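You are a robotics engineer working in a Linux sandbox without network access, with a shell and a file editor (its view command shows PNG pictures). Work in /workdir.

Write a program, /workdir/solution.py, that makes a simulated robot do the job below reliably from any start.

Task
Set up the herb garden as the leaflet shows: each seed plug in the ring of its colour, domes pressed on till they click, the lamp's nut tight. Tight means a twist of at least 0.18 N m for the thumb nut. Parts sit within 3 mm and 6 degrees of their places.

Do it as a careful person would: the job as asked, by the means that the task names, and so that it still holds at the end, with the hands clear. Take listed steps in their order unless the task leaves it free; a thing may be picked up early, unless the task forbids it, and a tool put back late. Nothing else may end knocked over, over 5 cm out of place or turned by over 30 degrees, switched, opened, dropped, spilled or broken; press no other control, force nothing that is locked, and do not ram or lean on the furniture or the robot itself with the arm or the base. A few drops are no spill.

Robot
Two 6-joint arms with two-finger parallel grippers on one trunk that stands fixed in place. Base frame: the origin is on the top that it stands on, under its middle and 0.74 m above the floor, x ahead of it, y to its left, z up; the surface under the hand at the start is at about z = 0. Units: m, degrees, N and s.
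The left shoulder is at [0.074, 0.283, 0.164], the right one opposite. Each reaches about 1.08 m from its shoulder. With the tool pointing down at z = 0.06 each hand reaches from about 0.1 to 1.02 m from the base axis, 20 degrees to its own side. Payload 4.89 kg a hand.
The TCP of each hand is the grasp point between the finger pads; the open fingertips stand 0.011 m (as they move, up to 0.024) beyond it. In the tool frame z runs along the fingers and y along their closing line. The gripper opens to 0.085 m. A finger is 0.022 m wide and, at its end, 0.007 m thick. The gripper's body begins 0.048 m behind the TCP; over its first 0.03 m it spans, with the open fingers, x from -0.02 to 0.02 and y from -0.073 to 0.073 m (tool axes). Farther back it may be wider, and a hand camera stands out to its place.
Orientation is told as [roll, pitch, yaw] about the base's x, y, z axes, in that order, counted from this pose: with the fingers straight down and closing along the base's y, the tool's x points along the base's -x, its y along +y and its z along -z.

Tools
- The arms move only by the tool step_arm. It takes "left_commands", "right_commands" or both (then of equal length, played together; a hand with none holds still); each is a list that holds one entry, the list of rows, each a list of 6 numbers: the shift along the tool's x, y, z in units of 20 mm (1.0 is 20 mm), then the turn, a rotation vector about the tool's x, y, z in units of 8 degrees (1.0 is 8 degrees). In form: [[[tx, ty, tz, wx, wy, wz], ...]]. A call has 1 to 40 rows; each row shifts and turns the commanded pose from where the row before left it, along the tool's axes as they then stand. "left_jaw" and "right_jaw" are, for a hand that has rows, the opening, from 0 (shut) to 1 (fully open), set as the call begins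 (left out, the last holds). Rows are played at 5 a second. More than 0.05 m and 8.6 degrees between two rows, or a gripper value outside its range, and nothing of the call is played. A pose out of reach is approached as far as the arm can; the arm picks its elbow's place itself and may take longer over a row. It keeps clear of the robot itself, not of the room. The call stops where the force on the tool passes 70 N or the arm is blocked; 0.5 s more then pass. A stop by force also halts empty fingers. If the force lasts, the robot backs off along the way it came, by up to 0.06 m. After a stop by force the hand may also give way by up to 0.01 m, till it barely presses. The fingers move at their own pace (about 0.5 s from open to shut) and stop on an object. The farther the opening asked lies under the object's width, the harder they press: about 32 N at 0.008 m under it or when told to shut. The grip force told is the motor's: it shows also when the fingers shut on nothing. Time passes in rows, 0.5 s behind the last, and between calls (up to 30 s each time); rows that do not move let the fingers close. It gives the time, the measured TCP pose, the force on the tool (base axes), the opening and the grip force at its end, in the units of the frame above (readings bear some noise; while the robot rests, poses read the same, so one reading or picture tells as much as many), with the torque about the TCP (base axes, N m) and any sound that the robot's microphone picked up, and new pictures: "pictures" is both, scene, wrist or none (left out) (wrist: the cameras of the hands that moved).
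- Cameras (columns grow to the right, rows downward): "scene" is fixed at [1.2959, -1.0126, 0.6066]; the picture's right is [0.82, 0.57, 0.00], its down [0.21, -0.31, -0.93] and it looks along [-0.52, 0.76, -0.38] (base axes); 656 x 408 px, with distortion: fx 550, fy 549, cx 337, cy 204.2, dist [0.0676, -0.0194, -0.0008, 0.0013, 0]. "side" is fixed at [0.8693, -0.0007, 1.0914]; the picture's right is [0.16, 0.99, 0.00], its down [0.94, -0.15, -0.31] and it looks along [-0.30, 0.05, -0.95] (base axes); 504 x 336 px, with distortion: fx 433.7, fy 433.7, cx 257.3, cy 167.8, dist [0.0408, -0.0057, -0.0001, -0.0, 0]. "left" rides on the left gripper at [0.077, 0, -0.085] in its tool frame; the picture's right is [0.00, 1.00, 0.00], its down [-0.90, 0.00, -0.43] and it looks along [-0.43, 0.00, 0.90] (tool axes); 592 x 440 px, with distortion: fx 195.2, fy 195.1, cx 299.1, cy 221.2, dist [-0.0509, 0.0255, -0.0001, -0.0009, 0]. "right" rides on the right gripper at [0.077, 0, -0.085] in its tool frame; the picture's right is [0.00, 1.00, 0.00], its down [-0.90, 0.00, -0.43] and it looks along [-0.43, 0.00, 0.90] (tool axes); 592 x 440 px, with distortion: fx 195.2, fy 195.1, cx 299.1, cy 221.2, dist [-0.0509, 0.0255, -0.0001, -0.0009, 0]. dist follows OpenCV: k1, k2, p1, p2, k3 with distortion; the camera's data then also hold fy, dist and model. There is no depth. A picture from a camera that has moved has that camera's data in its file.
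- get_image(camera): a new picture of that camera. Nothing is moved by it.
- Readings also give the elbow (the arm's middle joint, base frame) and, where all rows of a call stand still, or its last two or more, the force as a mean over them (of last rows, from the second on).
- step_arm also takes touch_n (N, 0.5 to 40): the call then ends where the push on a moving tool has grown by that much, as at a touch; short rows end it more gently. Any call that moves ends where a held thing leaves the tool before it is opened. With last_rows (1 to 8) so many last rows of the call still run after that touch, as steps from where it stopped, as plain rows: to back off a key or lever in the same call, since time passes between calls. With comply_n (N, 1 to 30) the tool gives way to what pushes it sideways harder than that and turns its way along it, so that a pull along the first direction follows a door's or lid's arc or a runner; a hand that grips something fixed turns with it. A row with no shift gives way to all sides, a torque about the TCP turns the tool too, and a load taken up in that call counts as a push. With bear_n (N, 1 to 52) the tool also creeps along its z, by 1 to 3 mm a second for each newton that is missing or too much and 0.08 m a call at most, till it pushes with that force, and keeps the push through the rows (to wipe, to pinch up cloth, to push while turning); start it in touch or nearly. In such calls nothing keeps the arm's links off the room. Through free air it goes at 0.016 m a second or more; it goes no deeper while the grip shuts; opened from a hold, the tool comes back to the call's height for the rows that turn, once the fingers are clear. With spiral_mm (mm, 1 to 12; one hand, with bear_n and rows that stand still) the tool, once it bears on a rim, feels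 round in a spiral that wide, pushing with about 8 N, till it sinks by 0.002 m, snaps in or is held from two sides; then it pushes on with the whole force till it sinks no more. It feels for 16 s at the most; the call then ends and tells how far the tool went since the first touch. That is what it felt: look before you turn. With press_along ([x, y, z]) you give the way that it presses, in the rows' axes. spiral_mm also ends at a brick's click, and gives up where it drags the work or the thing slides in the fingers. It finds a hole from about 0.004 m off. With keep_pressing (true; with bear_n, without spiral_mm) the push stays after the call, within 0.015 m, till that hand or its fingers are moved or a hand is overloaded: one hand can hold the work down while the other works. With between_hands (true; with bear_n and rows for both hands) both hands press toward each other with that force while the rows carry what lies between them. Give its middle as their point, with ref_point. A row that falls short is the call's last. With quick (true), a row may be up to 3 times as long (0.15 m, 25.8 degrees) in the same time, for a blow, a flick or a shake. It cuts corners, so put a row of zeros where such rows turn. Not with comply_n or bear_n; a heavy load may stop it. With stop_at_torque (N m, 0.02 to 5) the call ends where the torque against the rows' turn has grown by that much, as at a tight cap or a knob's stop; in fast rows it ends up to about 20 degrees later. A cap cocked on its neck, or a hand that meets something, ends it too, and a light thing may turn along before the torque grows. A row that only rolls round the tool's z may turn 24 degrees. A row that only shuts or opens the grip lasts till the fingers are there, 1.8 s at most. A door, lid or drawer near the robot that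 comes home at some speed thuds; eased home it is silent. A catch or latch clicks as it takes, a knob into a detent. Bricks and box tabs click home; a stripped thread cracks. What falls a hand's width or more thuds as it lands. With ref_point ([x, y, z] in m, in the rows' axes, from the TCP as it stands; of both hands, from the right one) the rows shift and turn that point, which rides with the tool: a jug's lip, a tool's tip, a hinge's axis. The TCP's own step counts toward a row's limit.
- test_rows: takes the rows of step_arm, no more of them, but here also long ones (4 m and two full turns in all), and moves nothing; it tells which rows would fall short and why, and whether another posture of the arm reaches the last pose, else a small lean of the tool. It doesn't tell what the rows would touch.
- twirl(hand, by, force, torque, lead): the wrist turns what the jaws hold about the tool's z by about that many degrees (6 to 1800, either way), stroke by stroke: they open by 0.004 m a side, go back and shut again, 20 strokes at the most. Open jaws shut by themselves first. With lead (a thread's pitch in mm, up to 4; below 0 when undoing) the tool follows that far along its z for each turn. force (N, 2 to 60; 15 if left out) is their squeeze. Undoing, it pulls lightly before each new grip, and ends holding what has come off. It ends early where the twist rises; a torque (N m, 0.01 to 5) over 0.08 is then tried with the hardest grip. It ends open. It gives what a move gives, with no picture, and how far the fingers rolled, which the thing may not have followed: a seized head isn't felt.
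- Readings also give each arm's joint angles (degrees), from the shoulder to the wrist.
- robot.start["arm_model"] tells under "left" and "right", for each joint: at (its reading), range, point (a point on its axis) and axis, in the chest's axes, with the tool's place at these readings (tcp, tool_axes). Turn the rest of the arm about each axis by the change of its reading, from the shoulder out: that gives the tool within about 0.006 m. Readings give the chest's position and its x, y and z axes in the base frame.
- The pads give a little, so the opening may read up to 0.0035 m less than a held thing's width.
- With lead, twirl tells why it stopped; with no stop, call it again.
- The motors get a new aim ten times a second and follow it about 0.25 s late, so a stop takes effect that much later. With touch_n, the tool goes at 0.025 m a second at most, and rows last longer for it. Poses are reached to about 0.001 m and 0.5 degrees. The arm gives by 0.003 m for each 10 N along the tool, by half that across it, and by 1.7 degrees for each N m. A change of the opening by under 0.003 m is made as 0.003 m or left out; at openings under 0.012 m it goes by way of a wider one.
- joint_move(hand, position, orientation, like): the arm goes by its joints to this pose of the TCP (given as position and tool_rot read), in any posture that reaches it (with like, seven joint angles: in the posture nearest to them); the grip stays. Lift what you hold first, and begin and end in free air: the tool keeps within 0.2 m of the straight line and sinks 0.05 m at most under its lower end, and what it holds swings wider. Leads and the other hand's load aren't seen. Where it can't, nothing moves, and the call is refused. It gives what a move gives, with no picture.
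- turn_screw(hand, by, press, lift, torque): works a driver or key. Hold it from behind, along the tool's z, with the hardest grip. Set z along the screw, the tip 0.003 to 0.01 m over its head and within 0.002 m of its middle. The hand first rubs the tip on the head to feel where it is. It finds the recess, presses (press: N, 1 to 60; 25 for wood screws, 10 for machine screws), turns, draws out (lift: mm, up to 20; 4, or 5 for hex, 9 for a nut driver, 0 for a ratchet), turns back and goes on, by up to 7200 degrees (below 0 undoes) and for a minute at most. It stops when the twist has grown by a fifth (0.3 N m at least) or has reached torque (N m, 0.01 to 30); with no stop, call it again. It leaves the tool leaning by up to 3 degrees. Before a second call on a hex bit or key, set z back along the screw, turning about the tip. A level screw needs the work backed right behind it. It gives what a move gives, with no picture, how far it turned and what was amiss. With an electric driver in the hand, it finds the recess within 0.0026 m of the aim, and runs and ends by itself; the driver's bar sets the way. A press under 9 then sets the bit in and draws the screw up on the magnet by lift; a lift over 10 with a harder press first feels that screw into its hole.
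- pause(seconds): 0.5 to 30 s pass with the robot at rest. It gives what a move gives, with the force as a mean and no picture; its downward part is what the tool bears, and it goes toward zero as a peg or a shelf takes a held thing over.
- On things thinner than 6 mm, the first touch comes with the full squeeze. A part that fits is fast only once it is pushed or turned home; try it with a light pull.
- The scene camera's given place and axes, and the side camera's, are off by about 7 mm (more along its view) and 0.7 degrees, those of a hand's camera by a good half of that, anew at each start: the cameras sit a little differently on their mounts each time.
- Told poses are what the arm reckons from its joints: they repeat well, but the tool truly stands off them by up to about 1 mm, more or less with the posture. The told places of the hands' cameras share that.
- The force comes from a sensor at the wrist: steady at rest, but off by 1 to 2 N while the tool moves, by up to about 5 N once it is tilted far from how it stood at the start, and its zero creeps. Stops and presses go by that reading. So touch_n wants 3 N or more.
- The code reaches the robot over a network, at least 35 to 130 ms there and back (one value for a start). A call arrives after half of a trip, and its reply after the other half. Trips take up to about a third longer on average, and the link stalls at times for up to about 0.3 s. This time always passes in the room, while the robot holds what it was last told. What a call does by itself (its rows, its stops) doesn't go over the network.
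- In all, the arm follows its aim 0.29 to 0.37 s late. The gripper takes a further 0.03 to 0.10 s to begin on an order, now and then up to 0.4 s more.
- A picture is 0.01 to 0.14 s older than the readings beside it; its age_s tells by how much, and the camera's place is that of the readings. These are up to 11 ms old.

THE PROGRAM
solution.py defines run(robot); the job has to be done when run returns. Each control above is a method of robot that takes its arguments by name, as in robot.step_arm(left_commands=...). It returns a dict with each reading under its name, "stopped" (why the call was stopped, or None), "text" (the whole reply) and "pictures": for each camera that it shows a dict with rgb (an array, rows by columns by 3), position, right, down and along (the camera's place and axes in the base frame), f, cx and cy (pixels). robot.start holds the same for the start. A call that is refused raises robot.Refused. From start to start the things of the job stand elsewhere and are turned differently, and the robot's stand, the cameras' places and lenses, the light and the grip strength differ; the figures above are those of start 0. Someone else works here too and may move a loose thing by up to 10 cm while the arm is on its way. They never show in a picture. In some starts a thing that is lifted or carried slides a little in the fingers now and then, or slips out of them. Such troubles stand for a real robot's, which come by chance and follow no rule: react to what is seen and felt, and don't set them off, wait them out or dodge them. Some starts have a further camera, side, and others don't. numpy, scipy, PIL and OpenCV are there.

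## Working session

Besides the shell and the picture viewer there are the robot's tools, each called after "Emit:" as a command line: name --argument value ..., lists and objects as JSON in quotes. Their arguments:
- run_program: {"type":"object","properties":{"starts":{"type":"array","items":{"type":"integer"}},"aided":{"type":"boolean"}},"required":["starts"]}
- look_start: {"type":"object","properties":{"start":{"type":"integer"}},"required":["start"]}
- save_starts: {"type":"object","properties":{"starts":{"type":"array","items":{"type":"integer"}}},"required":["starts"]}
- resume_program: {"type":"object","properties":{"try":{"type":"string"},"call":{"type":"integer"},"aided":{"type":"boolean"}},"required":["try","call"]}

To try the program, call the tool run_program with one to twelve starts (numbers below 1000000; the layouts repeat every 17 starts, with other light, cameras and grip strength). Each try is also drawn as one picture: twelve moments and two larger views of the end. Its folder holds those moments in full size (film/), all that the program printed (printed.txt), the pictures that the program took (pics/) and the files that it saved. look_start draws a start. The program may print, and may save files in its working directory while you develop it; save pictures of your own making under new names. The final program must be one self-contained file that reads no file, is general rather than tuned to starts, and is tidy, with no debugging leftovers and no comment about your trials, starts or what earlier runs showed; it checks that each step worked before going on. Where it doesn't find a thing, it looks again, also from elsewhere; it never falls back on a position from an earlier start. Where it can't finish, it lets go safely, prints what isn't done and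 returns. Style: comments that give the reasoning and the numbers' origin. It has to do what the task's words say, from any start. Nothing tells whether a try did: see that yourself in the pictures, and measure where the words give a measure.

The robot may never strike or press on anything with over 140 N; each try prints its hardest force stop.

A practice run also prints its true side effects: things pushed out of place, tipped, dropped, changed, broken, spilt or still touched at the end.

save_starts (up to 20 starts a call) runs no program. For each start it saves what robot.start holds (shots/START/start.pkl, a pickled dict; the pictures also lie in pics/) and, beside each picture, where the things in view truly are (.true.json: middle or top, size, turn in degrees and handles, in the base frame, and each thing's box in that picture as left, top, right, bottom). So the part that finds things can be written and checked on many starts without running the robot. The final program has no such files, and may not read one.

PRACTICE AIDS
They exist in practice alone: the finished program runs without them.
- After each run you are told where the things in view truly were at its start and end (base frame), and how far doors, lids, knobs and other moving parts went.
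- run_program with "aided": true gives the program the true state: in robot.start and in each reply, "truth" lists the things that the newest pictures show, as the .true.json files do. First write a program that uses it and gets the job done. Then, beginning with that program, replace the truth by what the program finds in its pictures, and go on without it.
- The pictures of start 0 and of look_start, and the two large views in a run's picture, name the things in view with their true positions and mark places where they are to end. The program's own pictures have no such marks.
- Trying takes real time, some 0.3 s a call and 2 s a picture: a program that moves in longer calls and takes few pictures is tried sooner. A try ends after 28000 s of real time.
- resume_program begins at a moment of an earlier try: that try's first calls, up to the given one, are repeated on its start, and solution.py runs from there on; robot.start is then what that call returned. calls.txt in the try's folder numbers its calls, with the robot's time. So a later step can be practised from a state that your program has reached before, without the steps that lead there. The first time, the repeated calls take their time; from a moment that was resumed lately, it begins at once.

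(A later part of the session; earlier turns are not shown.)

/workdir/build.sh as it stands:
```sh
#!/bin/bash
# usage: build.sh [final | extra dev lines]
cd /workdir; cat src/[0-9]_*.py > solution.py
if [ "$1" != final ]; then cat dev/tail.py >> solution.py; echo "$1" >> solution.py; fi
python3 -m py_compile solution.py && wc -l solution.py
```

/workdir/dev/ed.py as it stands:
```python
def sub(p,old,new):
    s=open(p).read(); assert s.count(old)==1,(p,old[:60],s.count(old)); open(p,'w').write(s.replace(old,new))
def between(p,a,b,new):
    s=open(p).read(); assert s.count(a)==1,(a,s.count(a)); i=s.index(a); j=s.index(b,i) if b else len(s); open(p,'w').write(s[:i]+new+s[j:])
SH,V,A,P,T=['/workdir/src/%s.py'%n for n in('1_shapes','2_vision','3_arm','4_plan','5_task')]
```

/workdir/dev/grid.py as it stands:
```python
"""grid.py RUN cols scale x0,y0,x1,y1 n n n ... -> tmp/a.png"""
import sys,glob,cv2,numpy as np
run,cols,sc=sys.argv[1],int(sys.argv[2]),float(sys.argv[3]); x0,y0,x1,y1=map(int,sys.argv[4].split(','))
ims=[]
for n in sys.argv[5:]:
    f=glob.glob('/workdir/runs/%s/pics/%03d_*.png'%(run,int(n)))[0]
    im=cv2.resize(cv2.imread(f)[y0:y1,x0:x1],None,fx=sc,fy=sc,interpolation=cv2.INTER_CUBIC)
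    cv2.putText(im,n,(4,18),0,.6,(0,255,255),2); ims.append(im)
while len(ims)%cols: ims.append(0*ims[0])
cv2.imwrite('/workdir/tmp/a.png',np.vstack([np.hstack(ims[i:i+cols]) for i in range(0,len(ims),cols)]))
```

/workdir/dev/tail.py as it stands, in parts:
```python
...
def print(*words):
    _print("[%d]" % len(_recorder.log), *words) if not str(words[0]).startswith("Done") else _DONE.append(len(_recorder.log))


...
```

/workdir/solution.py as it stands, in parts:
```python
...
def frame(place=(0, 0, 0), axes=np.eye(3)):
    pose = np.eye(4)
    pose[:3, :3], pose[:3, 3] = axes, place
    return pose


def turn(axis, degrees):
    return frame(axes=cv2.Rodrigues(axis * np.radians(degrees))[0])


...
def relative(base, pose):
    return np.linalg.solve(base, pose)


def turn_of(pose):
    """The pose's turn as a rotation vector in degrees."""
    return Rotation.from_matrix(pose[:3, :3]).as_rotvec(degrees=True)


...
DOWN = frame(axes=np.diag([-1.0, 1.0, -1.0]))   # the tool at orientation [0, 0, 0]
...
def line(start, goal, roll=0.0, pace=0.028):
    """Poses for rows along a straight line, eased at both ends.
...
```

View /workdir/tmp/a.png

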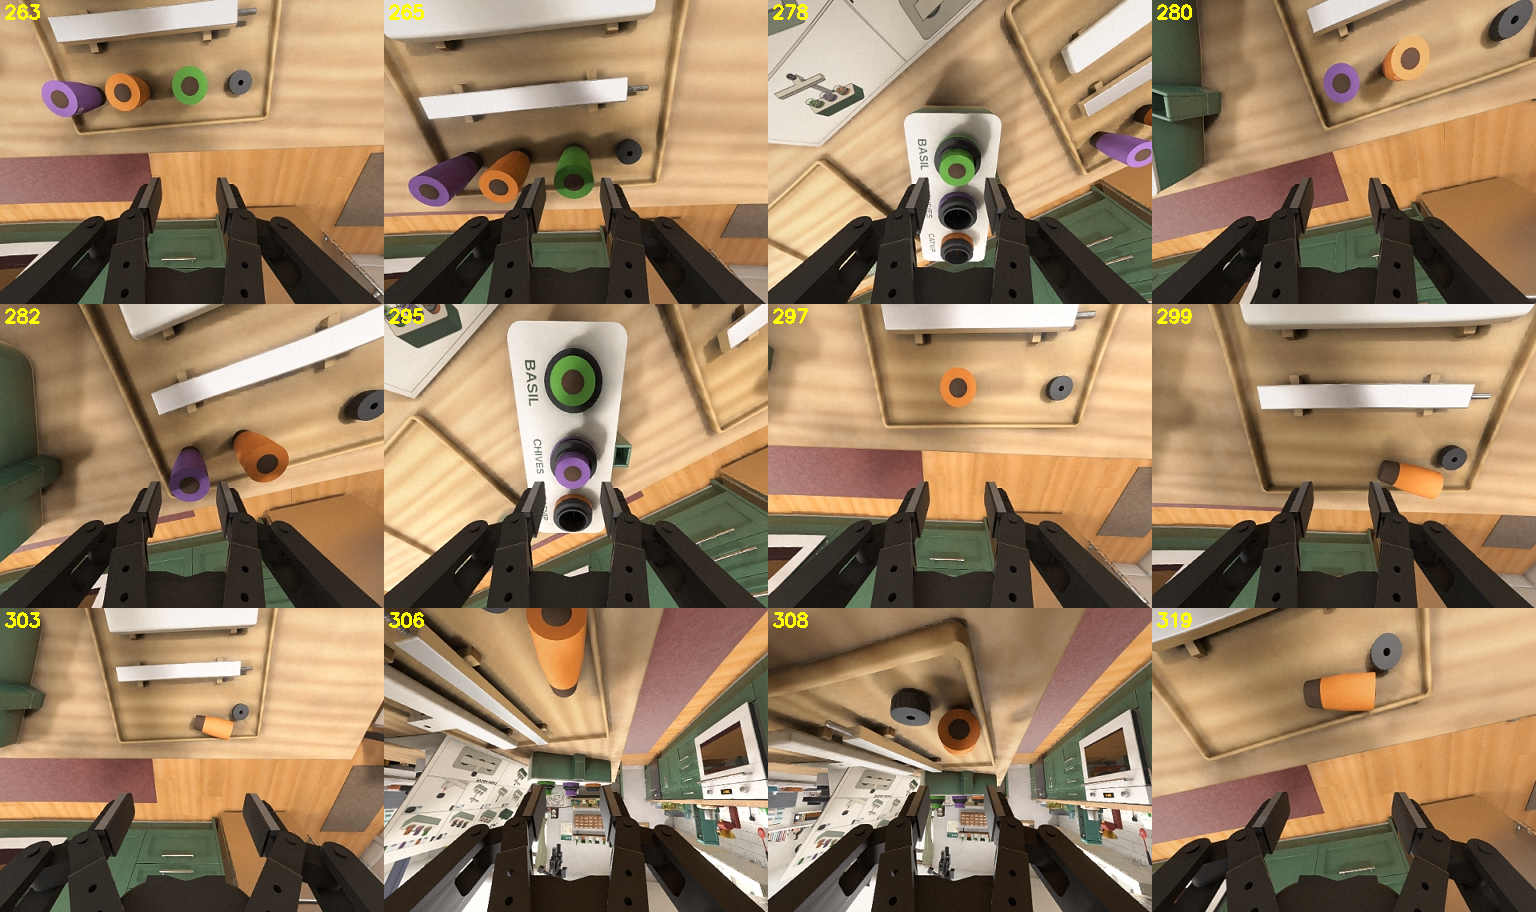

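```bash
cd /workdir; python3 - <<'E'
import cv2,glob,numpy as np
ims=[]
for s in range(212,224):
    f=sorted(glob.glob('runs/030_start%d/film/11_*.png'%s))[0]; im=cv2.imread(f); h,w=im.shape[:2]
    im=cv2.resize(im[int(h*.2):int(h*.9),int(w*.12):int(w*.85)],(480,288),interpolation=cv2.INTER_AREA); cv2.putText(im,str(s),(4,18),0,.6,(0,255,255),2); ims.append(im)
cv2.imwrite('tmp/ends.png',np.vstack([np.hstack(ims[i:i+3]) for i in range(0,12,3)]))
E
for s in 212 215; do ls runs/030_start$s/pics/*.png | xargs -n1 basename | tail -32 | tr '\n' ' '; echo; done
```

```text
235_right.png 240_right.png 242_right.png 253_right.png 255_right.png 257_right.png 263_right.png 265_right.png 274_right.png 278_left.png 280_left.png 287_left.png 289_left.png 293_right.png 295_right.png 307_right.png 309_right.png 316_right.png 318_right.png 325_right.png 328_left.png 330_left.png 335_left.png 338_left.png 344_left.png 346_left.png 348_left.png 353_left.png 356_left.png 370_left.png 374_right.png 384_right.png 
227_right.png 229_right.png 234_right.png 236_right.png 247_right.png 249_right.png 251_right.png 259_right.png 261_right.png 269_right.png 273_left.png 275_left.png 281_left.png 283_left.png 290_left.png 292_left.png 294_left.png 299_left.png 301_left.png 303_left.png 306_left.png 308_left.png 313_left.png 315_left.png 321_left.png 324_left.png 326_left.png 331_left.png 333_left.png 350_left.png 353_right.png 363_right.png 
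```

View /workdir/tmp/ends.png

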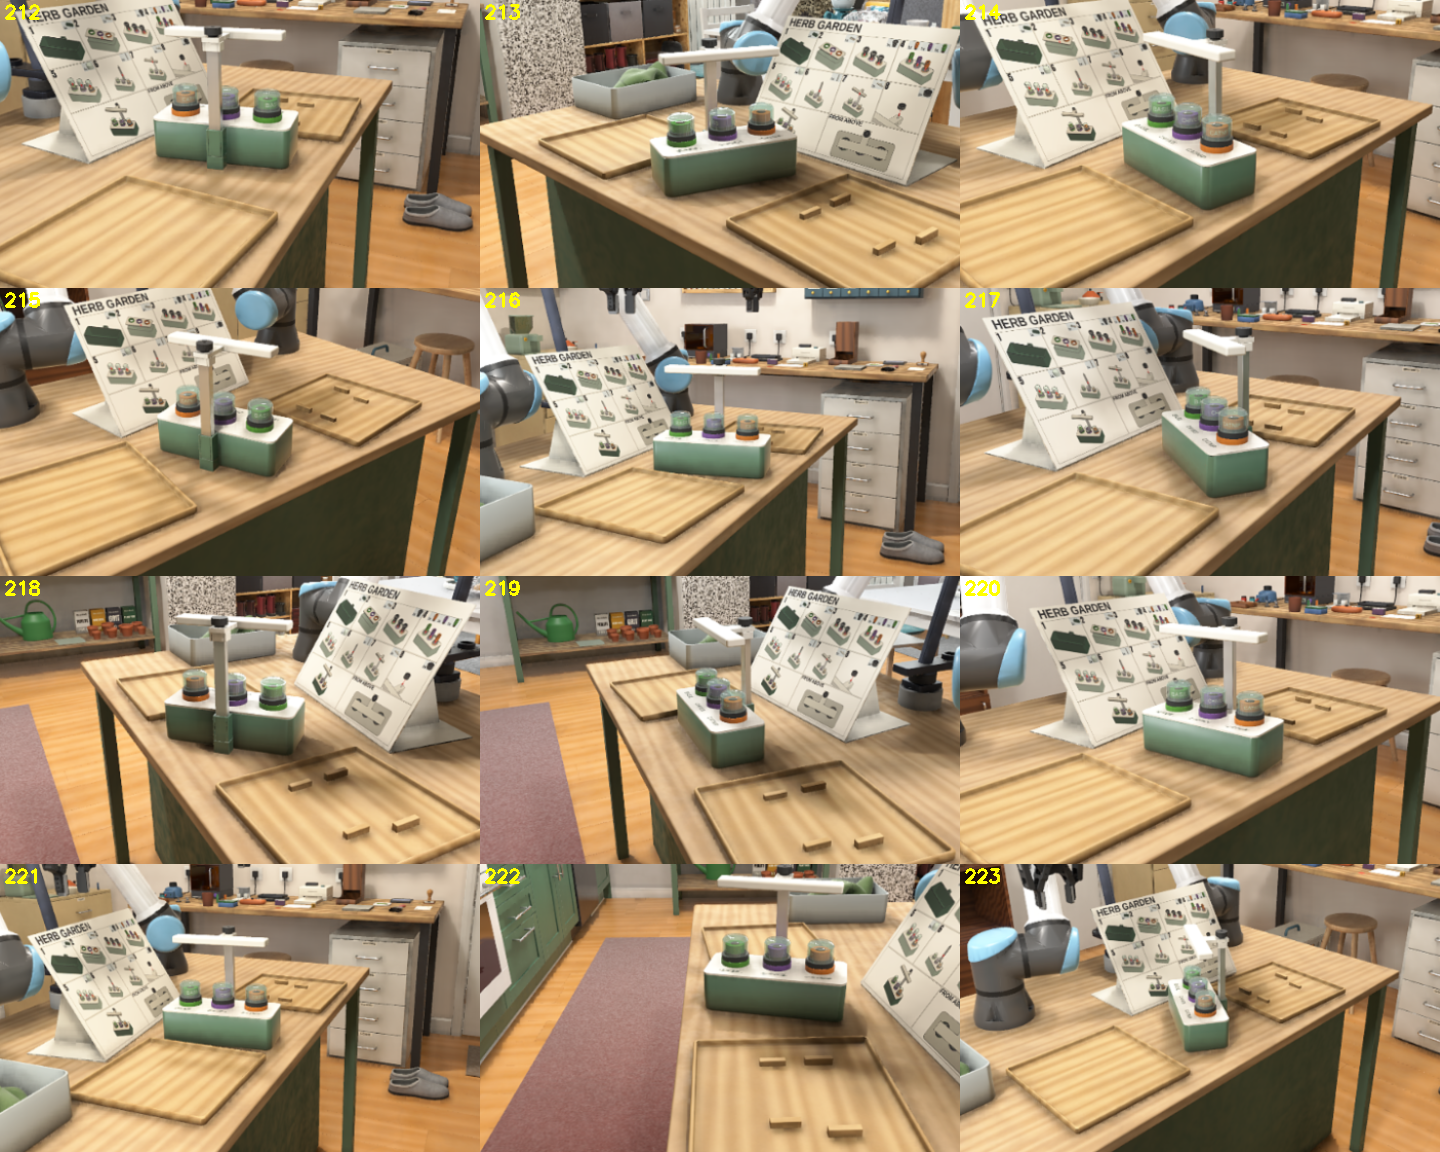

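```bash
cd /workdir; python3 dev/grid.py 030_start212 4 0.75 60,20,540,400 280 287 289 295; cp tmp/a.png tmp/b.png; python3 dev/grid.py 030_start215 4 0.75 60,20,540,400 292 294 299 301;  cp tmp/a.png tmp/c.png; ls runs/030_start212/pics/*.png | xargs -n1 basename | sed -n 5,14p | tr '\n' ' '; python3 dev/grid.py 030_start212 4 0.75 60,20,540,400 $(ls runs/030_start212/pics/*.png | xargs -n1 basename | sed -n 5,8p | cut -c1-3); python3 -c "
import cv2,numpy as np
cv2.imwrite('tmp/a.png',np.vstack([cv2.imread('tmp/%s.png'%n) for n in 'abc']))"
```

```text
003_right.png 007_right.png 010_right.png 012_right.png 015_right.png 017_right.png 020_right.png 023_right.png 025_right.png 030_left.png 
```

View /workdir/tmp/a.png

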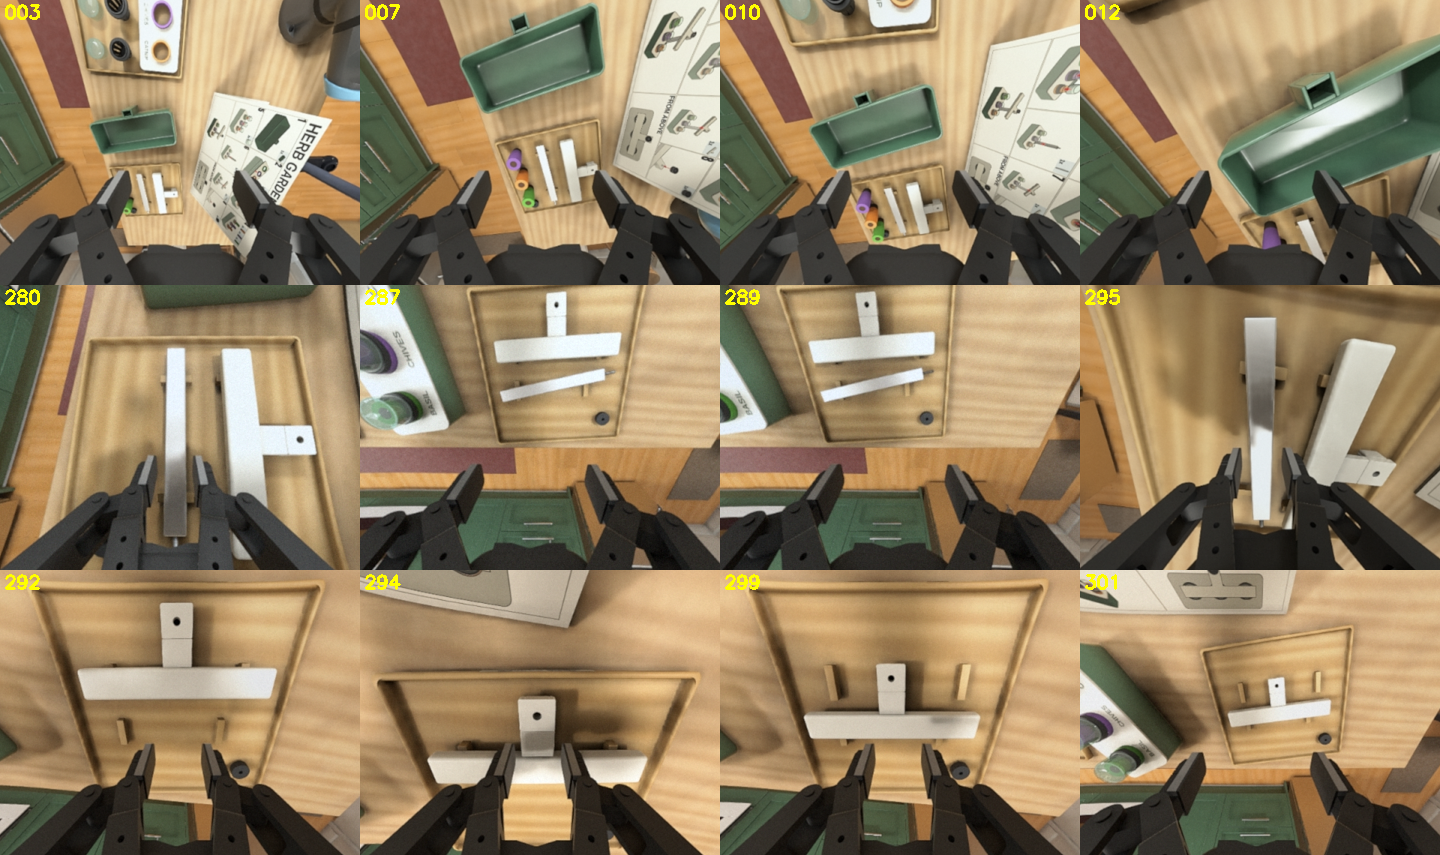

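```bash
cd /workdir; cp solution.py tmp/solution_final_030.py; cat > dev/measure_tail.py <<'E'

# ---- development only: slide the finished garden and average the rounded true places
def run(robot):
    import pickle
    r = robot.get_image(camera="scene")
    if not any(t["name"] == "herb tank" for t in r["truth"]):
        r = robot.get_image(camera="right")
    tank = next(t for t in r["truth"] if t["name"] == "herb tank")
    print("first", [(t["name"].split()[-1], t["centre"][:2], t["yaw"]) for t in r["truth"]
                    if t["name"] in ("herb tank", "grow lamp", "thumb nut", "catnip seed plug")])
    s = robot.pause(seconds=0.5)
    aim = frame(s["right_position"], Rotation.from_euler("xyz", s["right_tool_rot"], degrees=True).as_matrix()) @ DOWN

    def go(poses, **o):
        nonlocal aim
        steps = [relative(a, b) for a, b in itertools.pairwise([aim, *poses])]
        aim = poses[-1]
        return robot.step_arm(right_commands=[[np.r_[t[:3, 3] / 0.02, turn_of(t) / 8].tolist() for t in steps]], right_jaw=0.0, **o)

    base = frame((*tank["centre"][:2], 0)) @ turn(Z, (tank["yaw"] + 90) % 180 - 90)
    at = lambda x, z: base @ frame((x, -0.03, z)) @ turn(Y, 25) @ turn(Z, 90) @ DOWN
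    for goal in (at(0.19, 0.36), at(0.19, 0.067), at(0.15, 0.067)):
        r = go(line(aim, goal, pace=0.02))
        if r["stopped"]:
            return print("stopped", r["stopped"])
    log = []
    for i in range(1, 31):
        r = go([at(0.15 - 0.00137 * i, 0.067)], pictures="scene")
        log.append(r["truth"])
    pickle.dump(log, open("slide.pkl", "wb"))
    rows = {}
    for truth in log:
        t = next((t for t in truth if t["name"] == "herb tank"), None)
        for x in truth if t else ():
            p = (np.array(x["centre"][:2]) - t["centre"][:2]) * 1000 @ turn(Z, t["yaw"])[:2, :2] + (0, 11.25)
            k = x["name"].split()[-1]
            if k in ("basket", "plug", "dome"):
                i = int(round(p[0] / 80))
                rows.setdefault(k + str(i), []).append(p - (80 * i, 6))
            elif k in ("deck", "post", "lamp", "nut"):
                rows.setdefault(k, []).append(p - (0, {"deck": 0, "lamp": 35.3}.get(k, 66.3)))
    print("last tank", t and (t["centre"], t["yaw"]))
    for k, v in sorted(rows.items()):
        v = np.array(v)
        if not k.startswith("dome"):
            print(k, len(v), v.mean(0).round(2), "=%.2f" % np.linalg.norm(v.mean(0)), "halves", v[:len(v) // 2].mean(0).round(1), v[len(v) // 2:].mean(0).round(1))
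E
cat src/1_*.py src/2_*.py src/3_*.py dev/measure_tail.py > solution.py; python3 -m py_compile solution.py; for r in 030_start223 030_start217 030_start212 029_start200 029_start204 029_start211; do echo $r $(tail -1 runs/$r/calls.txt); done
```

```text
030_start223 281 820.1 s step_arm
030_start217 449 1180.5 s step_arm
030_start212 336 957.6 s step_arm
029_start200 324 876.8 s step_arm
029_start204 310 865.7 s step_arm
029_start211 306 862.1 s step_arm
```

Emit:
resume_program --try "030_start223" --call 281 --aided true

```text
start 223: the program ran to its end; ended at 860 s after 35 calls; force stops 0; side effects: herbs tank is still touched; picture: runs/031_start223/film.png
truly, at the start (base frame, m): herb tank middle [0.463, -0.093, 0.038], turned -33.0 degrees; planting deck middle [0.386, -0.408, 0.016], turned 89.0 degrees; net basket middle [0.481, -0.5, 0.035], turned 89.0 degrees; basil seed plug middle [0.568, 0.238, 0.04], turned 87.0 degrees; net basket middle [0.483, -0.41, 0.035], turned 89.0 degrees; chive seed plug middle [0.56, 0.103, 0.04], turned 87.0 degrees; net basket middle [0.486, -0.321, 0.035], turned 89.0 degrees; catnip seed plug middle [0.564, 0.17, 0.04], turned 87.0 degrees; lamp post middle [0.496, 0.207, 0.022], turned 177.0 degrees; grow lamp middle [0.396, 0.213, 0.019], turned 87.0 degrees; clear dome middle [0.557, -0.502, 0.023], turned 89.0 degrees; clear dome middle [0.559, -0.412, 0.023], turned 89.0 degrees; clear dome middle [0.562, -0.323, 0.023], turned 89.0 degrees; thumb nut middle [0.572, 0.303, 0.013], turned 87.0 degrees; herb garden tray middle [0.474, 0.208, 0.009], turned 87.0 degrees; herb garden tray middle [0.461, -0.41, 0.008], turned 89.0 degrees
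truly, at the end (base frame, m): herb tank middle [0.436, -0.072, 0.038], turned -35.0 degrees; planting deck middle [0.43, -0.082, 0.079], turned -35.0 degrees; net basket middle [0.499, -0.124, 0.074], turned 125.0 degrees; basil seed plug middle [0.368, -0.033, 0.083], turned 52.0 degrees; net basket middle [0.433, -0.078, 0.074], turned 127.0 degrees; chive seed plug middle [0.433, -0.079, 0.083], turned 68.0 degrees; net basket middle [0.368, -0.033, 0.074], turned 116.0 degrees; catnip seed plug middle [0.499, -0.125, 0.083], turned 55.0 degrees; lamp post middle [0.467, -0.028, 0.139], turned -35.0 degrees; grow lamp middle [0.447, -0.054, 0.228], turned -36.0 degrees; clear dome middle [0.499, -0.124, 0.116], turned 130.0 degrees; clear dome middle [0.368, -0.033, 0.116], turned 140.0 degrees; clear dome middle [0.433, -0.078, 0.116], turned 113.0 degrees; thumb nut middle [0.466, -0.029, 0.246], turned 39.0 degrees; herb garden tray middle [0.461, -0.41, 0.008], turned 89.0 degrees; herb garden leaflet middle [0.196, 0.026, 0.133], turned 89.0 degrees
first [('tank', [0.463, -0.093], -33.0), ('plug', [0.528, -0.142], 57.0), ('lamp', [0.473, -0.074], -34.0), ('nut', [0.491, -0.048], 41.0)]
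last tank ([0.436, -0.072, 0.038], -35.0)
basket-1 30 [ 1.64 -0.58] =1.74 halves [ 1.5 -0.3] [ 1.8 -0.8]
basket0 30 [ 0.8  -0.87] =1.18 halves [ 0.6 -0.6] [ 1.  -1.1]
basket1 30 [ 1.1  -1.24] =1.66 halves [ 1.  -1.1] [ 1.2 -1.4]
deck 30 [ 0.65 -0.34] =0.73 halves [ 0.6 -0.3] [ 0.7 -0.4]
lamp 30 [-1.07 -2.4 ] =2.62 halves [-1.1 -2.3] [-1.  -2.5]
nut 30 [ 0.12 -2.22] =2.22 halves [ 0.  -2.1] [ 0.2 -2.3]
plug-1 30 [ 1.95 -0.85] =2.13 halves [ 1.8 -0.6] [ 2.1 -1.1]
plug0 30 [ 0.58 -1.37] =1.49 halves [ 0.2 -1.1] [ 1.  -1.6]
plug1 30 [ 1.59 -1.32] =2.06 halves [ 1.5 -1.2] [ 1.7 -1.5]
post 30 [ 0.02 -1.05] =1.05 halves [-0. -1.] [ 0.  -1.1]
```

Emit:
resume_program --try "030_start217" --call 449 --aided true

```text
start 217: the program ran to its end; ended at 1219 s after 35 calls; force stops 0; side effects: herbs tank is still touched; picture: runs/032_start217/film.png
truly, at the start (base frame, m): herb tank middle [0.5, -0.055, 0.038], turned -36.0 degrees; planting deck middle [0.396, -0.374, 0.016], turned 92.0 degrees; net basket middle [0.496, -0.461, 0.035], turned 92.0 degrees; basil seed plug middle [0.56, 0.314, 0.04], turned 93.0 degrees; net basket middle [0.493, -0.371, 0.035], turned 92.0 degrees; chive seed plug middle [0.566, 0.179, 0.04], turned 93.0 degrees; net basket middle [0.491, -0.282, 0.035], turned 92.0 degrees; catnip seed plug middle [0.563, 0.246, 0.04], turned 93.0 degrees; lamp post middle [0.491, 0.276, 0.022], turned -177.0 degrees; grow lamp middle [0.391, 0.271, 0.019], turned 93.0 degrees; clear dome middle [0.572, -0.458, 0.023], turned 92.0 degrees; clear dome middle [0.569, -0.369, 0.023], turned 92.0 degrees; clear dome middle [0.566, -0.279, 0.023], turned 92.0 degrees; thumb nut middle [0.557, 0.379, 0.013], turned 93.0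 degrees; herb garden tray middle [0.471, -0.372, 0.008], turned 92.0 degrees; herb garden tray middle [0.469, 0.275, 0.009], turned 93.0 degrees
truly, at the end (base frame, m): herb tank middle [0.475, -0.034, 0.038], turned -37.0 degrees; planting deck middle [0.469, -0.043, 0.079], turned -37.0 degrees; net basket middle [0.538, -0.087, 0.074], turned 98.0 degrees; basil seed plug middle [0.411, 0.01, 0.083], turned 62.0 degrees; net basket middle [0.41, 0.01, 0.074], turned 141.0 degrees; chive seed plug middle [0.474, -0.039, 0.083], turned 70.0 degrees; net basket middle [0.474, -0.038, 0.074], turned 133.0 degrees; catnip seed plug middle [0.538, -0.087, 0.083], turned 15.0 degrees; lamp post middle [0.508, 0.009, 0.139], turned -37.0 degrees; grow lamp middle [0.488, -0.016, 0.228], turned -39.0 degrees; clear dome middle [0.538, -0.087, 0.116], turned 123.0 degrees; clear dome middle [0.41, 0.01, 0.116], turned 132.0 degrees; clear dome middle [0.474, -0.038, 0.116], turned 112.0 degrees; thumb nut middle [0.507, 0.008, 0.246], turned 16.0 degrees; herb garden tray middle [0.471, -0.372, 0.008], turned 92.0 degrees; herb garden tray middle [0.469, 0.275, 0.009], turned 93.0 degrees
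first [('tank', [0.5, -0.055], -36.0), ('plug', [0.565, -0.105], 17.0), ('lamp', [0.511, -0.036], -37.0), ('nut', [0.53, -0.011], 18.0)]
last tank ([0.475, -0.034, 0.038], -37.0)
basket-1 30 [1.38 0.77] =1.59 halves [1.  0.8] [1.7 0.8]
basket0 30 [1.52 1.07] =1.86 halves [1.5 1.1] [1.5 1. ]
basket1 30 [1.58 1.3 ] =2.05 halves [1.5 1.4] [1.7 1.2]
deck 30 [0.66 0.45] =0.80 halves [0.6 0.4] [0.7 0.5]
lamp 30 [-1.11 -2.51] =2.74 halves [-1.3 -2.5] [-0.9 -2.5]
nut 30 [-0.14 -2.22] =2.22 halves [-0.4 -2.2] [ 0.1 -2.3]
plug-1 30 [2.11 0.86] =2.28 halves [1.7 1. ] [2.5 0.7]
plug0 30 [1.86 0.78] =2.02 halves [1.7 1. ] [2.  0.6]
plug1 30 [2.07 1.71] =2.69 halves [2.  1.9] [2.1 1.5]
post 30 [-0.15 -0.98] =0.99 halves [-0.4 -0.9] [ 0.1 -1.1]
```

Emit:
resume_program --try "030_start212" --call 336 --aided true

```text
start 212: the program ran to its end; ended at 997 s after 35 calls; force stops 0; side effects: herbs tank is still touched; picture: runs/033_start212/film.png
truly, at the start (base frame, m): herb tank middle [0.549, -0.11, 0.038], turned -172.0 degrees; planting deck middle [0.451, -0.406, 0.016], turned 84.0 degrees; net basket middle [0.539, -0.505, 0.035], turned 84.0 degrees; basil seed plug middle [0.628, 0.237, 0.04], turned 94.0 degrees; net basket middle [0.548, -0.416, 0.035], turned 84.0 degrees; chive seed plug middle [0.637, 0.103, 0.04], turned 94.0 degrees; net basket middle [0.557, -0.326, 0.035], turned 84.0 degrees; catnip seed plug middle [0.632, 0.169, 0.04], turned 94.0 degrees; lamp post middle [0.56, 0.198, 0.022], turned -176.0 degrees; grow lamp middle [0.46, 0.191, 0.019], turned 94.0 degrees; clear dome middle [0.615, -0.512, 0.023], turned 84.0 degrees; clear dome middle [0.624, -0.423, 0.023], turned 84.0 degrees; clear dome middle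 [0.632, -0.334, 0.023], turned 84.0 degrees; thumb nut middle [0.624, 0.302, 0.013], turned 94.0 degrees; herb garden tray middle [0.526, -0.414, 0.008], turned 84.0 degrees; herb garden leaflet middle [0.23, 0.006, 0.133], turned 81.0 degrees
truly, at the end (base frame, m): herb tank middle [0.455, -0.08, 0.038], turned -177.0 degrees; planting deck middle [0.455, -0.069, 0.079], turned -177.0 degrees; net basket middle [0.456, -0.076, 0.074], turned 125.0 degrees; basil seed plug middle [0.536, -0.071, 0.083], turned 57.0 degrees; net basket middle [0.535, -0.071, 0.074], turned 118.0 degrees; chive seed plug middle [0.455, -0.076, 0.083], turned 58.0 degrees; net basket middle [0.376, -0.08, 0.074], turned 116.0 degrees; catnip seed plug middle [0.377, -0.08, 0.083], turned 60.0 degrees; lamp post middle [0.457, -0.134, 0.139], turned -177.0 degrees; grow lamp middle [0.456, -0.102, 0.228], turned -178.0 degrees; clear dome middle [0.376, -0.08, 0.116], turned 128.0 degrees; clear dome middle [0.535, -0.071, 0.116], turned 122.0 degrees; clear dome middle [0.456, -0.076, 0.116], turned 96.0 degrees; thumb nut middle [0.457, -0.133, 0.246], turned 37.0 degrees; herb garden tray middle [0.526, -0.414, 0.008], turned 84.0 degrees; herb garden tray middle [0.539, 0.196, 0.009], turned 94.0 degrees
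first [('tank', [0.504, -0.086], -172.0), ('plug', [0.425, -0.09], 65.0), ('lamp', [0.506, -0.107], -173.0), ('nut', [0.51, -0.138], 42.0)]
last tank ([0.455, -0.08, 0.038], -177.0)
basket-1 30 [-0.69  0.11] =0.70 halves [-0.4 -0.1] [-1.   0.3]
basket0 30 [-1.15 -0.04] =1.15 halves [-0.9 -0.6] [-1.4  0.5]
basket1 30 [-1.29  0.3 ] =1.33 halves [-0.9 -0.2] [-1.6  0.8]
deck 30 [-0.53  0.05] =0.53 halves [-0.4 -0.2] [-0.7  0.3]
lamp 30 [-0.32 -2.67] =2.69 halves [-0.3 -2.6] [-0.4 -2.7]
nut 30 [ 0.03 -2.2 ] =2.20 halves [-0.  -2.2] [ 0.1 -2.3]
plug-1 30 [-0.99  0.07] =1.00 halves [-0.6 -0.1] [-1.4  0.3]
plug0 30 [-0.72  0.22] =0.76 halves [-0.5 -0.3] [-0.9  0.7]
plug1 30 [-1.8   0.22] =1.82 halves [-1.5 -0.3] [-2.1  0.8]
post 30 [ 0.11 -1.  ] =1.01 halves [ 0.1 -1. ] [ 0.2 -1.1]
```

Emit:
resume_program --try "029_start200" --call 324 --aided true

```text
start 200: the program ran to its end; ended at 914 s after 35 calls; force stops 0; side effects: herbs tank is still touched; picture: runs/034_start200/film.png
truly, at the start (base frame, m): herb tank middle [0.5, -0.055, 0.038], turned -36.0 degrees; planting deck middle [0.396, -0.374, 0.016], turned 92.0 degrees; net basket middle [0.496, -0.461, 0.035], turned 92.0 degrees; basil seed plug middle [0.56, 0.314, 0.04], turned 93.0 degrees; net basket middle [0.493, -0.371, 0.035], turned 92.0 degrees; chive seed plug middle [0.566, 0.179, 0.04], turned 93.0 degrees; net basket middle [0.491, -0.282, 0.035], turned 92.0 degrees; catnip seed plug middle [0.563, 0.246, 0.04], turned 93.0 degrees; lamp post middle [0.491, 0.276, 0.022], turned -177.0 degrees; grow lamp middle [0.391, 0.271, 0.019], turned 93.0 degrees; clear dome middle [0.572, -0.458, 0.023], turned 92.0 degrees; clear dome middle [0.569, -0.369,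 0.023], turned 92.0 degrees; clear dome middle [0.566, -0.279, 0.023], turned 92.0 degrees; thumb nut middle [0.557, 0.379, 0.013], turned 93.0 degrees; herb garden tray middle [0.469, 0.275, 0.009], turned 93.0 degrees; herb garden tray middle [0.471, -0.372, 0.008], turned 92.0 degrees
truly, at the end (base frame, m): herb tank middle [0.473, -0.032, 0.038], turned -38.0 degrees; planting deck middle [0.467, -0.042, 0.079], turned -38.0 degrees; net basket middle [0.535, -0.086, 0.074], turned 97.0 degrees; basil seed plug middle [0.409, 0.012, 0.083], turned 54.0 degrees; net basket middle [0.408, 0.011, 0.074], turned 136.0 degrees; chive seed plug middle [0.471, -0.038, 0.083], turned 71.0 degrees; net basket middle [0.471, -0.038, 0.074], turned 128.0 degrees; catnip seed plug middle [0.534, -0.086, 0.083], turned 56.0 degrees; lamp post middle [0.506, 0.01, 0.139], turned -38.0 degrees; grow lamp middle [0.486, -0.015, 0.228], turned -39.0 degrees; clear dome middle [0.535, -0.086, 0.116], turned 97.0 degrees; clear dome middle [0.408, 0.011, 0.116], turned 132.0 degrees; clear dome middle [0.471, -0.038, 0.116], turned 112.0 degrees; thumb nut middle [0.506, 0.009, 0.246], turned 33.0 degrees; herb garden tray middle [0.471, -0.372, 0.008], turned 92.0 degrees; herb garden tray middle [0.469, 0.275, 0.009], turned 93.0 degrees
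first [('tank', [0.5, -0.055], -36.0), ('plug', [0.563, -0.105], 57.0), ('lamp', [0.511, -0.036], -37.0), ('nut', [0.53, -0.011], 35.0)]
last tank ([0.473, -0.032, 0.038], -38.0)
basket-1 30 [1.22 0.29] =1.25 halves [0.9 0.4] [1.6 0.1]
basket0 30 [0.98 0.04] =0.98 halves [0.6 0.2] [ 1.3 -0.2]
basket1 30 [1.1  0.59] =1.25 halves [0.8 0.9] [1.4 0.2]
deck 30 [ 0.34 -0.14] =0.37 halves [0.1 0.1] [ 0.6 -0.3]
lamp 30 [-1.01 -2.56] =2.75 halves [-1.3 -2.5] [-0.8 -2.6]
nut 30 [-0.03 -2.02] =2.02 halves [-0.3 -2. ] [ 0.3 -2.1]
plug-1 30 [1.27 0.83] =1.52 halves [0.9 0.8] [1.7 0.9]
plug0 30 [ 0.75 -0.38] =0.84 halves [ 0.4 -0.2] [ 1.1 -0.5]
plug1 30 [0.88 0.39] =0.96 halves [0.5 0.7] [1.2 0. ]
post 30 [-0.05 -1.04] =1.04 halves [-0.3 -1. ] [ 0.2 -1.1]
```

Emit:
resume_program --try "029_start204" --call 310 --aided true

```text
start 204: the program ran to its end; ended at 872 s after 3 calls; force stops 0; side effects: herbs leaflet is still touched; picture: runs/035_start204/film.png
truly, at the start (base frame, m): herb tank middle [0.515, -0.074, 0.038], turned 7.0 degrees; planting deck middle [0.44, -0.315, 0.016], turned 90.0 degrees; net basket middle [0.537, -0.405, 0.035], turned 90.0 degrees; basil seed plug middle [0.636, 0.336, 0.04], turned 89.0 degrees; net basket middle [0.537, -0.315, 0.035], turned 90.0 degrees; chive seed plug middle [0.634, 0.201, 0.04], turned 89.0 degrees; net basket middle [0.537, -0.225, 0.035], turned 90.0 degrees; catnip seed plug middle [0.635, 0.268, 0.04], turned 89.0 degrees; lamp post middle [0.566, 0.303, 0.022], turned 179.0 degrees; grow lamp middle [0.465, 0.305, 0.019], turned 89.0 degrees; clear dome middle [0.613, -0.405, 0.023], turned 90.0 degrees; clear dome middle [0.613, -0.315, 0.023], turned 90.0 degrees; clear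 dome middle [0.613, -0.225, 0.023], turned 90.0 degrees; thumb nut middle [0.638, 0.401, 0.013], turned 89.0 degrees; herb garden tray middle [0.544, 0.303, 0.009], turned 89.0 degrees; herb garden tray middle [0.515, -0.315, 0.008], turned 90.0 degrees
truly, at the end (base frame, m): herb tank middle [0.515, -0.074, 0.038], turned 7.0 degrees; planting deck middle [0.516, -0.086, 0.079], turned 7.0 degrees; net basket middle [0.437, -0.09, 0.074], turned 127.0 degrees; basil seed plug middle [0.437, -0.09, 0.083], turned 50.0 degrees; net basket middle [0.516, -0.08, 0.074], turned 109.0 degrees; chive seed plug middle [0.516, -0.08, 0.083], turned 64.0 degrees; net basket middle [0.596, -0.071, 0.074], turned 97.0 degrees; catnip seed plug middle [0.596, -0.07, 0.083], turned 64.0 degrees; lamp post middle [0.509, -0.02, 0.139], turned 7.0 degrees; grow lamp middle [0.513, -0.052, 0.228], turned 6.0 degrees; clear dome middle [0.437, -0.09, 0.116], turned 127.0 degrees; clear dome middle [0.516, -0.08, 0.116], turned 116.0 degrees; clear dome middle [0.596, -0.071, 0.116], turned 98.0 degrees; thumb nut middle [0.51, -0.022, 0.246], turned -5.0 degrees; herb garden tray middle [0.515, -0.315, 0.008], turned 90.0 degrees; herb garden tray middle [0.544, 0.303, 0.009], turned 89.0 degrees
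first [('tank', [0.515, -0.074], 7.0), ('plug', [0.596, -0.07], 64.0), ('lamp', [0.513, -0.052], 6.0), ('nut', [0.51, -0.022], -5.0)]
stopped stopped in row 21 (right hand): the arm was blocked (upper arm on something outside); the commanded pose is now the measured one
```

Emit:
resume_program --try "029_start211" --call 306 --aided true

```text
start 211: the program ran to its end; ended at 872 s after 4 calls; force stops 1, the hardest at 76 N; side effects: herbs deck is still touched; picture: runs/036_start211/film.png
truly, at the start (base frame, m): herb tank middle [0.548, -0.097, 0.038], turned 16.0 degrees; planting deck middle [0.44, -0.395, 0.016], turned 85.0 degrees; net basket middle [0.529, -0.492, 0.035], turned 85.0 degrees; basil seed plug middle [0.618, 0.212, 0.04], turned 84.0 degrees; net basket middle [0.537, -0.402, 0.035], turned 85.0 degrees; chive seed plug middle [0.604, 0.078, 0.04], turned 84.0 degrees; net basket middle [0.544, -0.313, 0.035], turned 85.0 degrees; catnip seed plug middle [0.611, 0.144, 0.04], turned 84.0 degrees; lamp post middle [0.545, 0.185, 0.022], turned 174.0 degrees; grow lamp middle [0.445, 0.195, 0.019], turned 84.0 degrees; clear dome middle [0.605, -0.498, 0.023], turned 85.0 degrees; clear dome middle [0.612, -0.408, 0.023], turned 85.0 degrees; clear dome middle [0.62, -0.319, 0.023], turned 85.0 degrees; thumb nut middle [0.625, 0.277, 0.013], turned 84.0 degrees; herb garden tray middle [0.515, -0.401, 0.008], turned 85.0 degrees; herb garden tray middle [0.523, 0.187, 0.009], turned 84.0 degrees
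truly, at the end (base frame, m): herb tank middle [0.548, -0.097, 0.038], turned 16.0 degrees; planting deck middle [0.552, -0.108, 0.079], turned 16.0 degrees; net basket middle [0.55, -0.102, 0.074], turned 132.0 degrees; basil seed plug middle [0.474, -0.125, 0.083], turned 56.0 degrees; net basket middle [0.473, -0.124, 0.074], turned 118.0 degrees; chive seed plug middle [0.55, -0.102, 0.083], turned 70.0 degrees; net basket middle [0.628, -0.081, 0.074], turned 103.0 degrees; catnip seed plug middle [0.628, -0.081, 0.083], turned 70.0 degrees; lamp post middle [0.533, -0.045, 0.139], turned 16.0 degrees; grow lamp middle [0.542, -0.077, 0.228], turned 14.0 degrees; clear dome middle [0.55, -0.102, 0.116], turned 129.0 degrees; clear dome middle [0.473, -0.124, 0.116], turned 117.0 degrees; clear dome middle [0.628, -0.081, 0.116], turned 102.0 degrees; thumb nut middle [0.533, -0.046, 0.246], turned 43.0 degrees; herb garden tray middle [0.515, -0.401, 0.008], turned 85.0 degrees; herb garden tray middle [0.523, 0.187, 0.009], turned 84.0 degrees
first [('tank', [0.548, -0.097], 16.0), ('plug', [0.628, -0.081], 70.0), ('lamp', [0.541, -0.077], 14.0), ('nut', [0.533, -0.046], 43.0)]
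stopped stopped in row 16 (right hand): the force on the tool passed its limit at 76 N (the readings are from after the stop); the commanded pose is now the measured one
```

```bash
cd /workdir; python3 - <<'E'
import sys; sys.path.insert(0,'dev')
from ed import *
p='/workdir/dev/measure_tail.py'
sub(p,"at = lambda x, z: base @ frame((x, -0.03, z)) @ turn(Y, 25) @ turn(Z, 90) @ DOWN","at = lambda y, z: base @ frame((0.045, -y, z)) @ turn(X, 30) @ DOWN")
sub(p,"(at(0.19, 0.36), at(0.19, 0.067), at(0.15, 0.067))","(at(0.2, 0.3), at(0.2, 0.067), at(0.089, 0.067))")
sub(p,"at(0.15 - 0.00137 * i, 0.067)","at(0.089 - 0.00117 * i, 0.067)")
E
cat src/1_*.py src/2_*.py src/3_*.py dev/measure_tail.py > solution.py; python3 -m py_compile solution.py
```

```text
(no output)
```

Emit:
resume_program --try "029_start211" --call 306 --aided true

```text
start 211: the program ran to its end; ended at 902 s after 35 calls; force stops 0; side effects: herbs tank is still touched; picture: runs/037_start211/film.png
truly, at the start (base frame, m): herb tank middle [0.548, -0.097, 0.038], turned 16.0 degrees; planting deck middle [0.44, -0.395, 0.016], turned 85.0 degrees; net basket middle [0.529, -0.492, 0.035], turned 85.0 degrees; basil seed plug middle [0.618, 0.212, 0.04], turned 84.0 degrees; net basket middle [0.537, -0.402, 0.035], turned 85.0 degrees; chive seed plug middle [0.604, 0.078, 0.04], turned 84.0 degrees; net basket middle [0.544, -0.313, 0.035], turned 85.0 degrees; catnip seed plug middle [0.611, 0.144, 0.04], turned 84.0 degrees; lamp post middle [0.545, 0.185, 0.022], turned 174.0 degrees; grow lamp middle [0.445, 0.195, 0.019], turned 84.0 degrees; clear dome middle [0.605, -0.498, 0.023], turned 85.0 degrees; clear dome middle [0.612, -0.408, 0.023], turned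 85.0 degrees; clear dome middle [0.62, -0.319, 0.023], turned 85.0 degrees; thumb nut middle [0.625, 0.277, 0.013], turned 84.0 degrees; herb garden tray middle [0.515, -0.401, 0.008], turned 85.0 degrees; herb garden tray middle [0.523, 0.187, 0.009], turned 84.0 degrees
truly, at the end (base frame, m): herb tank middle [0.538, -0.077, 0.038], turned 22.0 degrees; planting deck middle [0.543, -0.088, 0.079], turned 22.0 degrees; net basket middle [0.541, -0.083, 0.074], turned 138.0 degrees; basil seed plug middle [0.468, -0.113, 0.083], turned 62.0 degrees; net basket middle [0.467, -0.113, 0.074], turned 125.0 degrees; chive seed plug middle [0.541, -0.082, 0.083], turned 76.0 degrees; net basket middle [0.615, -0.053, 0.074], turned 110.0 degrees; catnip seed plug middle [0.616, -0.053, 0.083], turned 77.0 degrees; lamp post middle [0.517, -0.027, 0.139], turned 22.0 degrees; grow lamp middle [0.529, -0.057, 0.228], turned 21.0 degrees; clear dome middle [0.541, -0.083, 0.116], turned 135.0 degrees; clear dome middle [0.467, -0.113, 0.116], turned 124.0 degrees; clear dome middle [0.615, -0.053, 0.116], turned 109.0 degrees; thumb nut middle [0.518, -0.028, 0.246], turned 49.0 degrees; herb garden tray middle [0.515, -0.401, 0.008], turned 85.0 degrees; herb garden tray middle [0.523, 0.187, 0.009], turned 84.0 degrees
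first [('tank', [0.548, -0.097], 16.0), ('plug', [0.628, -0.081], 70.0), ('lamp', [0.541, -0.077], 14.0), ('nut', [0.533, -0.046], 43.0)]
last tank ([0.538, -0.077, 0.038], 22.0)
basket-1 30 [ 1.01 -1.08] =1.48 halves [ 1.2 -0.8] [ 0.8 -1.3]
basket0 30 [ 0.78 -1.04] =1.30 halves [ 0.8 -0.5] [ 0.7 -1.6]
basket1 30 [ 0.9  -1.93] =2.13 halves [ 1.1 -1.8] [ 0.7 -2.1]
deck 30 [ 0.54 -0.82] =0.99 halves [ 0.7 -0.7] [ 0.3 -1. ]
lamp 30 [-0.72 -2.63] =2.72 halves [-0.8 -2.7] [-0.7 -2.5]
nut 30 [-0.17 -2.11] =2.12 halves [-0.1 -2. ] [-0.2 -2.2]
plug-1 30 [ 1.34 -1.44] =1.97 halves [ 1.4 -1. ] [ 1.3 -1.9]
plug0 30 [ 0.9  -0.47] =1.02 halves [1.1 0.2] [ 0.7 -1.1]
plug1 30 [ 1.24 -2.26] =2.58 halves [ 1.4 -1.9] [ 1.  -2.6]
post 30 [ 0.03 -1.01] =1.01 halves [ 0.  -1.1] [ 0. -1.]
```

Emit:
resume_program --try "029_start204" --call 310 --aided true

```text
start 204: the program ran to its end; ended at 904 s after 35 calls; force stops 0; side effects: herbs tank is still touched; picture: runs/038_start204/film.png
truly, at the start (base frame, m): herb tank middle [0.515, -0.074, 0.038], turned 7.0 degrees; planting deck middle [0.44, -0.315, 0.016], turned 90.0 degrees; net basket middle [0.537, -0.405, 0.035], turned 90.0 degrees; basil seed plug middle [0.636, 0.336, 0.04], turned 89.0 degrees; net basket middle [0.537, -0.315, 0.035], turned 90.0 degrees; chive seed plug middle [0.634, 0.201, 0.04], turned 89.0 degrees; net basket middle [0.537, -0.225, 0.035], turned 90.0 degrees; catnip seed plug middle [0.635, 0.268, 0.04], turned 89.0 degrees; lamp post middle [0.566, 0.303, 0.022], turned 179.0 degrees; grow lamp middle [0.465, 0.305, 0.019], turned 89.0 degrees; clear dome middle [0.613, -0.405, 0.023], turned 90.0 degrees; clear dome middle [0.613, -0.315, 0.023],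 turned 90.0 degrees; clear dome middle [0.613, -0.225, 0.023], turned 90.0 degrees; thumb nut middle [0.638, 0.401, 0.013], turned 89.0 degrees; herb garden tray middle [0.544, 0.303, 0.009], turned 89.0 degrees; herb garden tray middle [0.515, -0.315, 0.008], turned 90.0 degrees
truly, at the end (base frame, m): herb tank middle [0.508, -0.053, 0.038], turned 13.0 degrees; planting deck middle [0.511, -0.065, 0.079], turned 13.0 degrees; net basket middle [0.432, -0.078, 0.074], turned 133.0 degrees; basil seed plug middle [0.432, -0.078, 0.083], turned 56.0 degrees; net basket middle [0.51, -0.059, 0.074], turned 116.0 degrees; chive seed plug middle [0.509, -0.059, 0.083], turned 70.0 degrees; net basket middle [0.588, -0.041, 0.074], turned 104.0 degrees; catnip seed plug middle [0.588, -0.042, 0.083], turned 70.0 degrees; lamp post middle [0.496, 0.0, 0.139], turned 13.0 degrees; grow lamp middle [0.503, -0.031, 0.228], turned 12.0 degrees; clear dome middle [0.432, -0.078, 0.116], turned 133.0 degrees; clear dome middle [0.51, -0.059, 0.116], turned 122.0 degrees; clear dome middle [0.588, -0.041, 0.116], turned 105.0 degrees; thumb nut middle [0.496, -0.001, 0.246], turned 2.0 degrees; herb garden tray middle [0.515, -0.315, 0.008], turned 90.0 degrees; herb garden leaflet middle [0.227, -0.1, 0.133], turned 96.0 degrees
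first [('tank', [0.515, -0.074], 7.0), ('plug', [0.596, -0.07], 64.0), ('lamp', [0.513, -0.052], 6.0), ('nut', [0.51, -0.022], -5.0)]
last tank ([0.508, -0.053, 0.038], 13.0)
basket-1 30 [ 0.56 -1.54] =1.64 halves [ 0.7 -1.4] [ 0.5 -1.7]
basket0 30 [ 0.32 -1.26] =1.30 halves [ 0.4 -1.1] [ 0.2 -1.4]
basket1 30 [ 0.23 -1.88] =1.89 halves [ 0.5 -1.7] [-0.1 -2.1]
deck 30 [-0.14 -0.91] =0.92 halves [-0.2 -0.8] [-0.1 -1. ]
lamp 30 [-0.1  -2.38] =2.38 halves [ 0.2 -2.4] [-0.3 -2.4]
nut 30 [ 0.23 -2.35] =2.36 halves [ 0.5 -2.6] [-0.  -2.1]
plug-1 30 [ 0.4  -1.48] =1.54 halves [ 0.5 -1.3] [ 0.3 -1.7]
plug0 30 [ 0.03 -1.01] =1.01 halves [ 0.2 -0.9] [-0.1 -1.1]
plug1 30 [ 0.49 -1.65] =1.73 halves [ 0.7 -1.2] [ 0.3 -2.1]
post 30 [ 0.2 -1.1] =1.12 halves [ 0.3 -1.1] [ 0.1 -1.1]
```

```bash
cd /workdir; ./build.sh final; for f in tmp/solution_final_030.py runs/029_start200/solution.py runs/030_start223/solution.py; do cmp solution.py $f && echo "identical to $f"; done; echo "--- leftovers:"; grep -nE "truth|pickle|open\(|imread|imwrite|development|TODO|sleep" solution.py; echo "--- imports:"; grep -nE "^(import|from) " solution.py; awk 'length>100' solution.py | wc -l; tail -12 solution.py; echo "--- retries in the 24 tries:"; grep -vE '^Done|is set up' runs/029_*/printed.txt runs/030_*/printed.txt | sed 's#runs/##; s#/printed.txt##'; grep -l 'is set up' runs/029_*/printed.txt runs/030_*/printed.txt | wc -l
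```

```text
1890 solution.py
identical to tmp/solution_final_030.py
identical to runs/029_start200/solution.py
identical to runs/030_start223/solution.py
--- leftovers:
--- imports:
15:import collections
16:import functools
17:import itertools
18:from dataclasses import dataclass, replace
20:import cv2
21:import numpy as np
22:from scipy.spatial import ConvexHull
23:from scipy.spatial.distance import cdist
24:from scipy.spatial.transform import Rotation
0

def run(robot):
    gardener = Gardener(robot)
    # However the building ends, the hands let go, and the leaflet is put back.
    for stage in (gardener.build, gardener.free_hands, gardener.put_leaflet_back,
                  gardener.withdraw):
        try:
            stage()
        except Exception as trouble:
            print(f"Gave up: {trouble}.")
    left = [name for step in STEPS for name, *_ in step if name not in gardener.built]
    print(f"Not done: {', '.join(left)}." if left else "The herb garden is set up.")
--- retries in the 24 tries:
029_start203:The deck has to be tried again: the deck is not in the fingers.
029_start205:The purple basket has to be tried again: the dome was not where it had been seen.
030_start212:Looking again: the tank is not where it was seen.
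030_start212:The post has to be tried again: the post is not in the fingers.
030_start215:The lamp has to be tried again: the fingers met something on the way to the lamp.
030_start215:The lamp has to be tried again: the lamp was not where it had been seen.
030_start216:Looking from elsewhere: the right arm can't get there.
030_start216:Looking from elsewhere: the right arm can't get there.
030_start217:The orange basket has to be tried again: the basket does not go in.
030_start217:The orange plug has to be tried again: the orange plug was not where it had been seen.
030_start217:The orange plug has to be tried again: the left arm finds no free way.
030_start217:The orange plug has to be tried again: the orange plug could not be taken as it lay.
030_start221:The orange basket has to be tried again: the basket was not where it had been seen.
24
```

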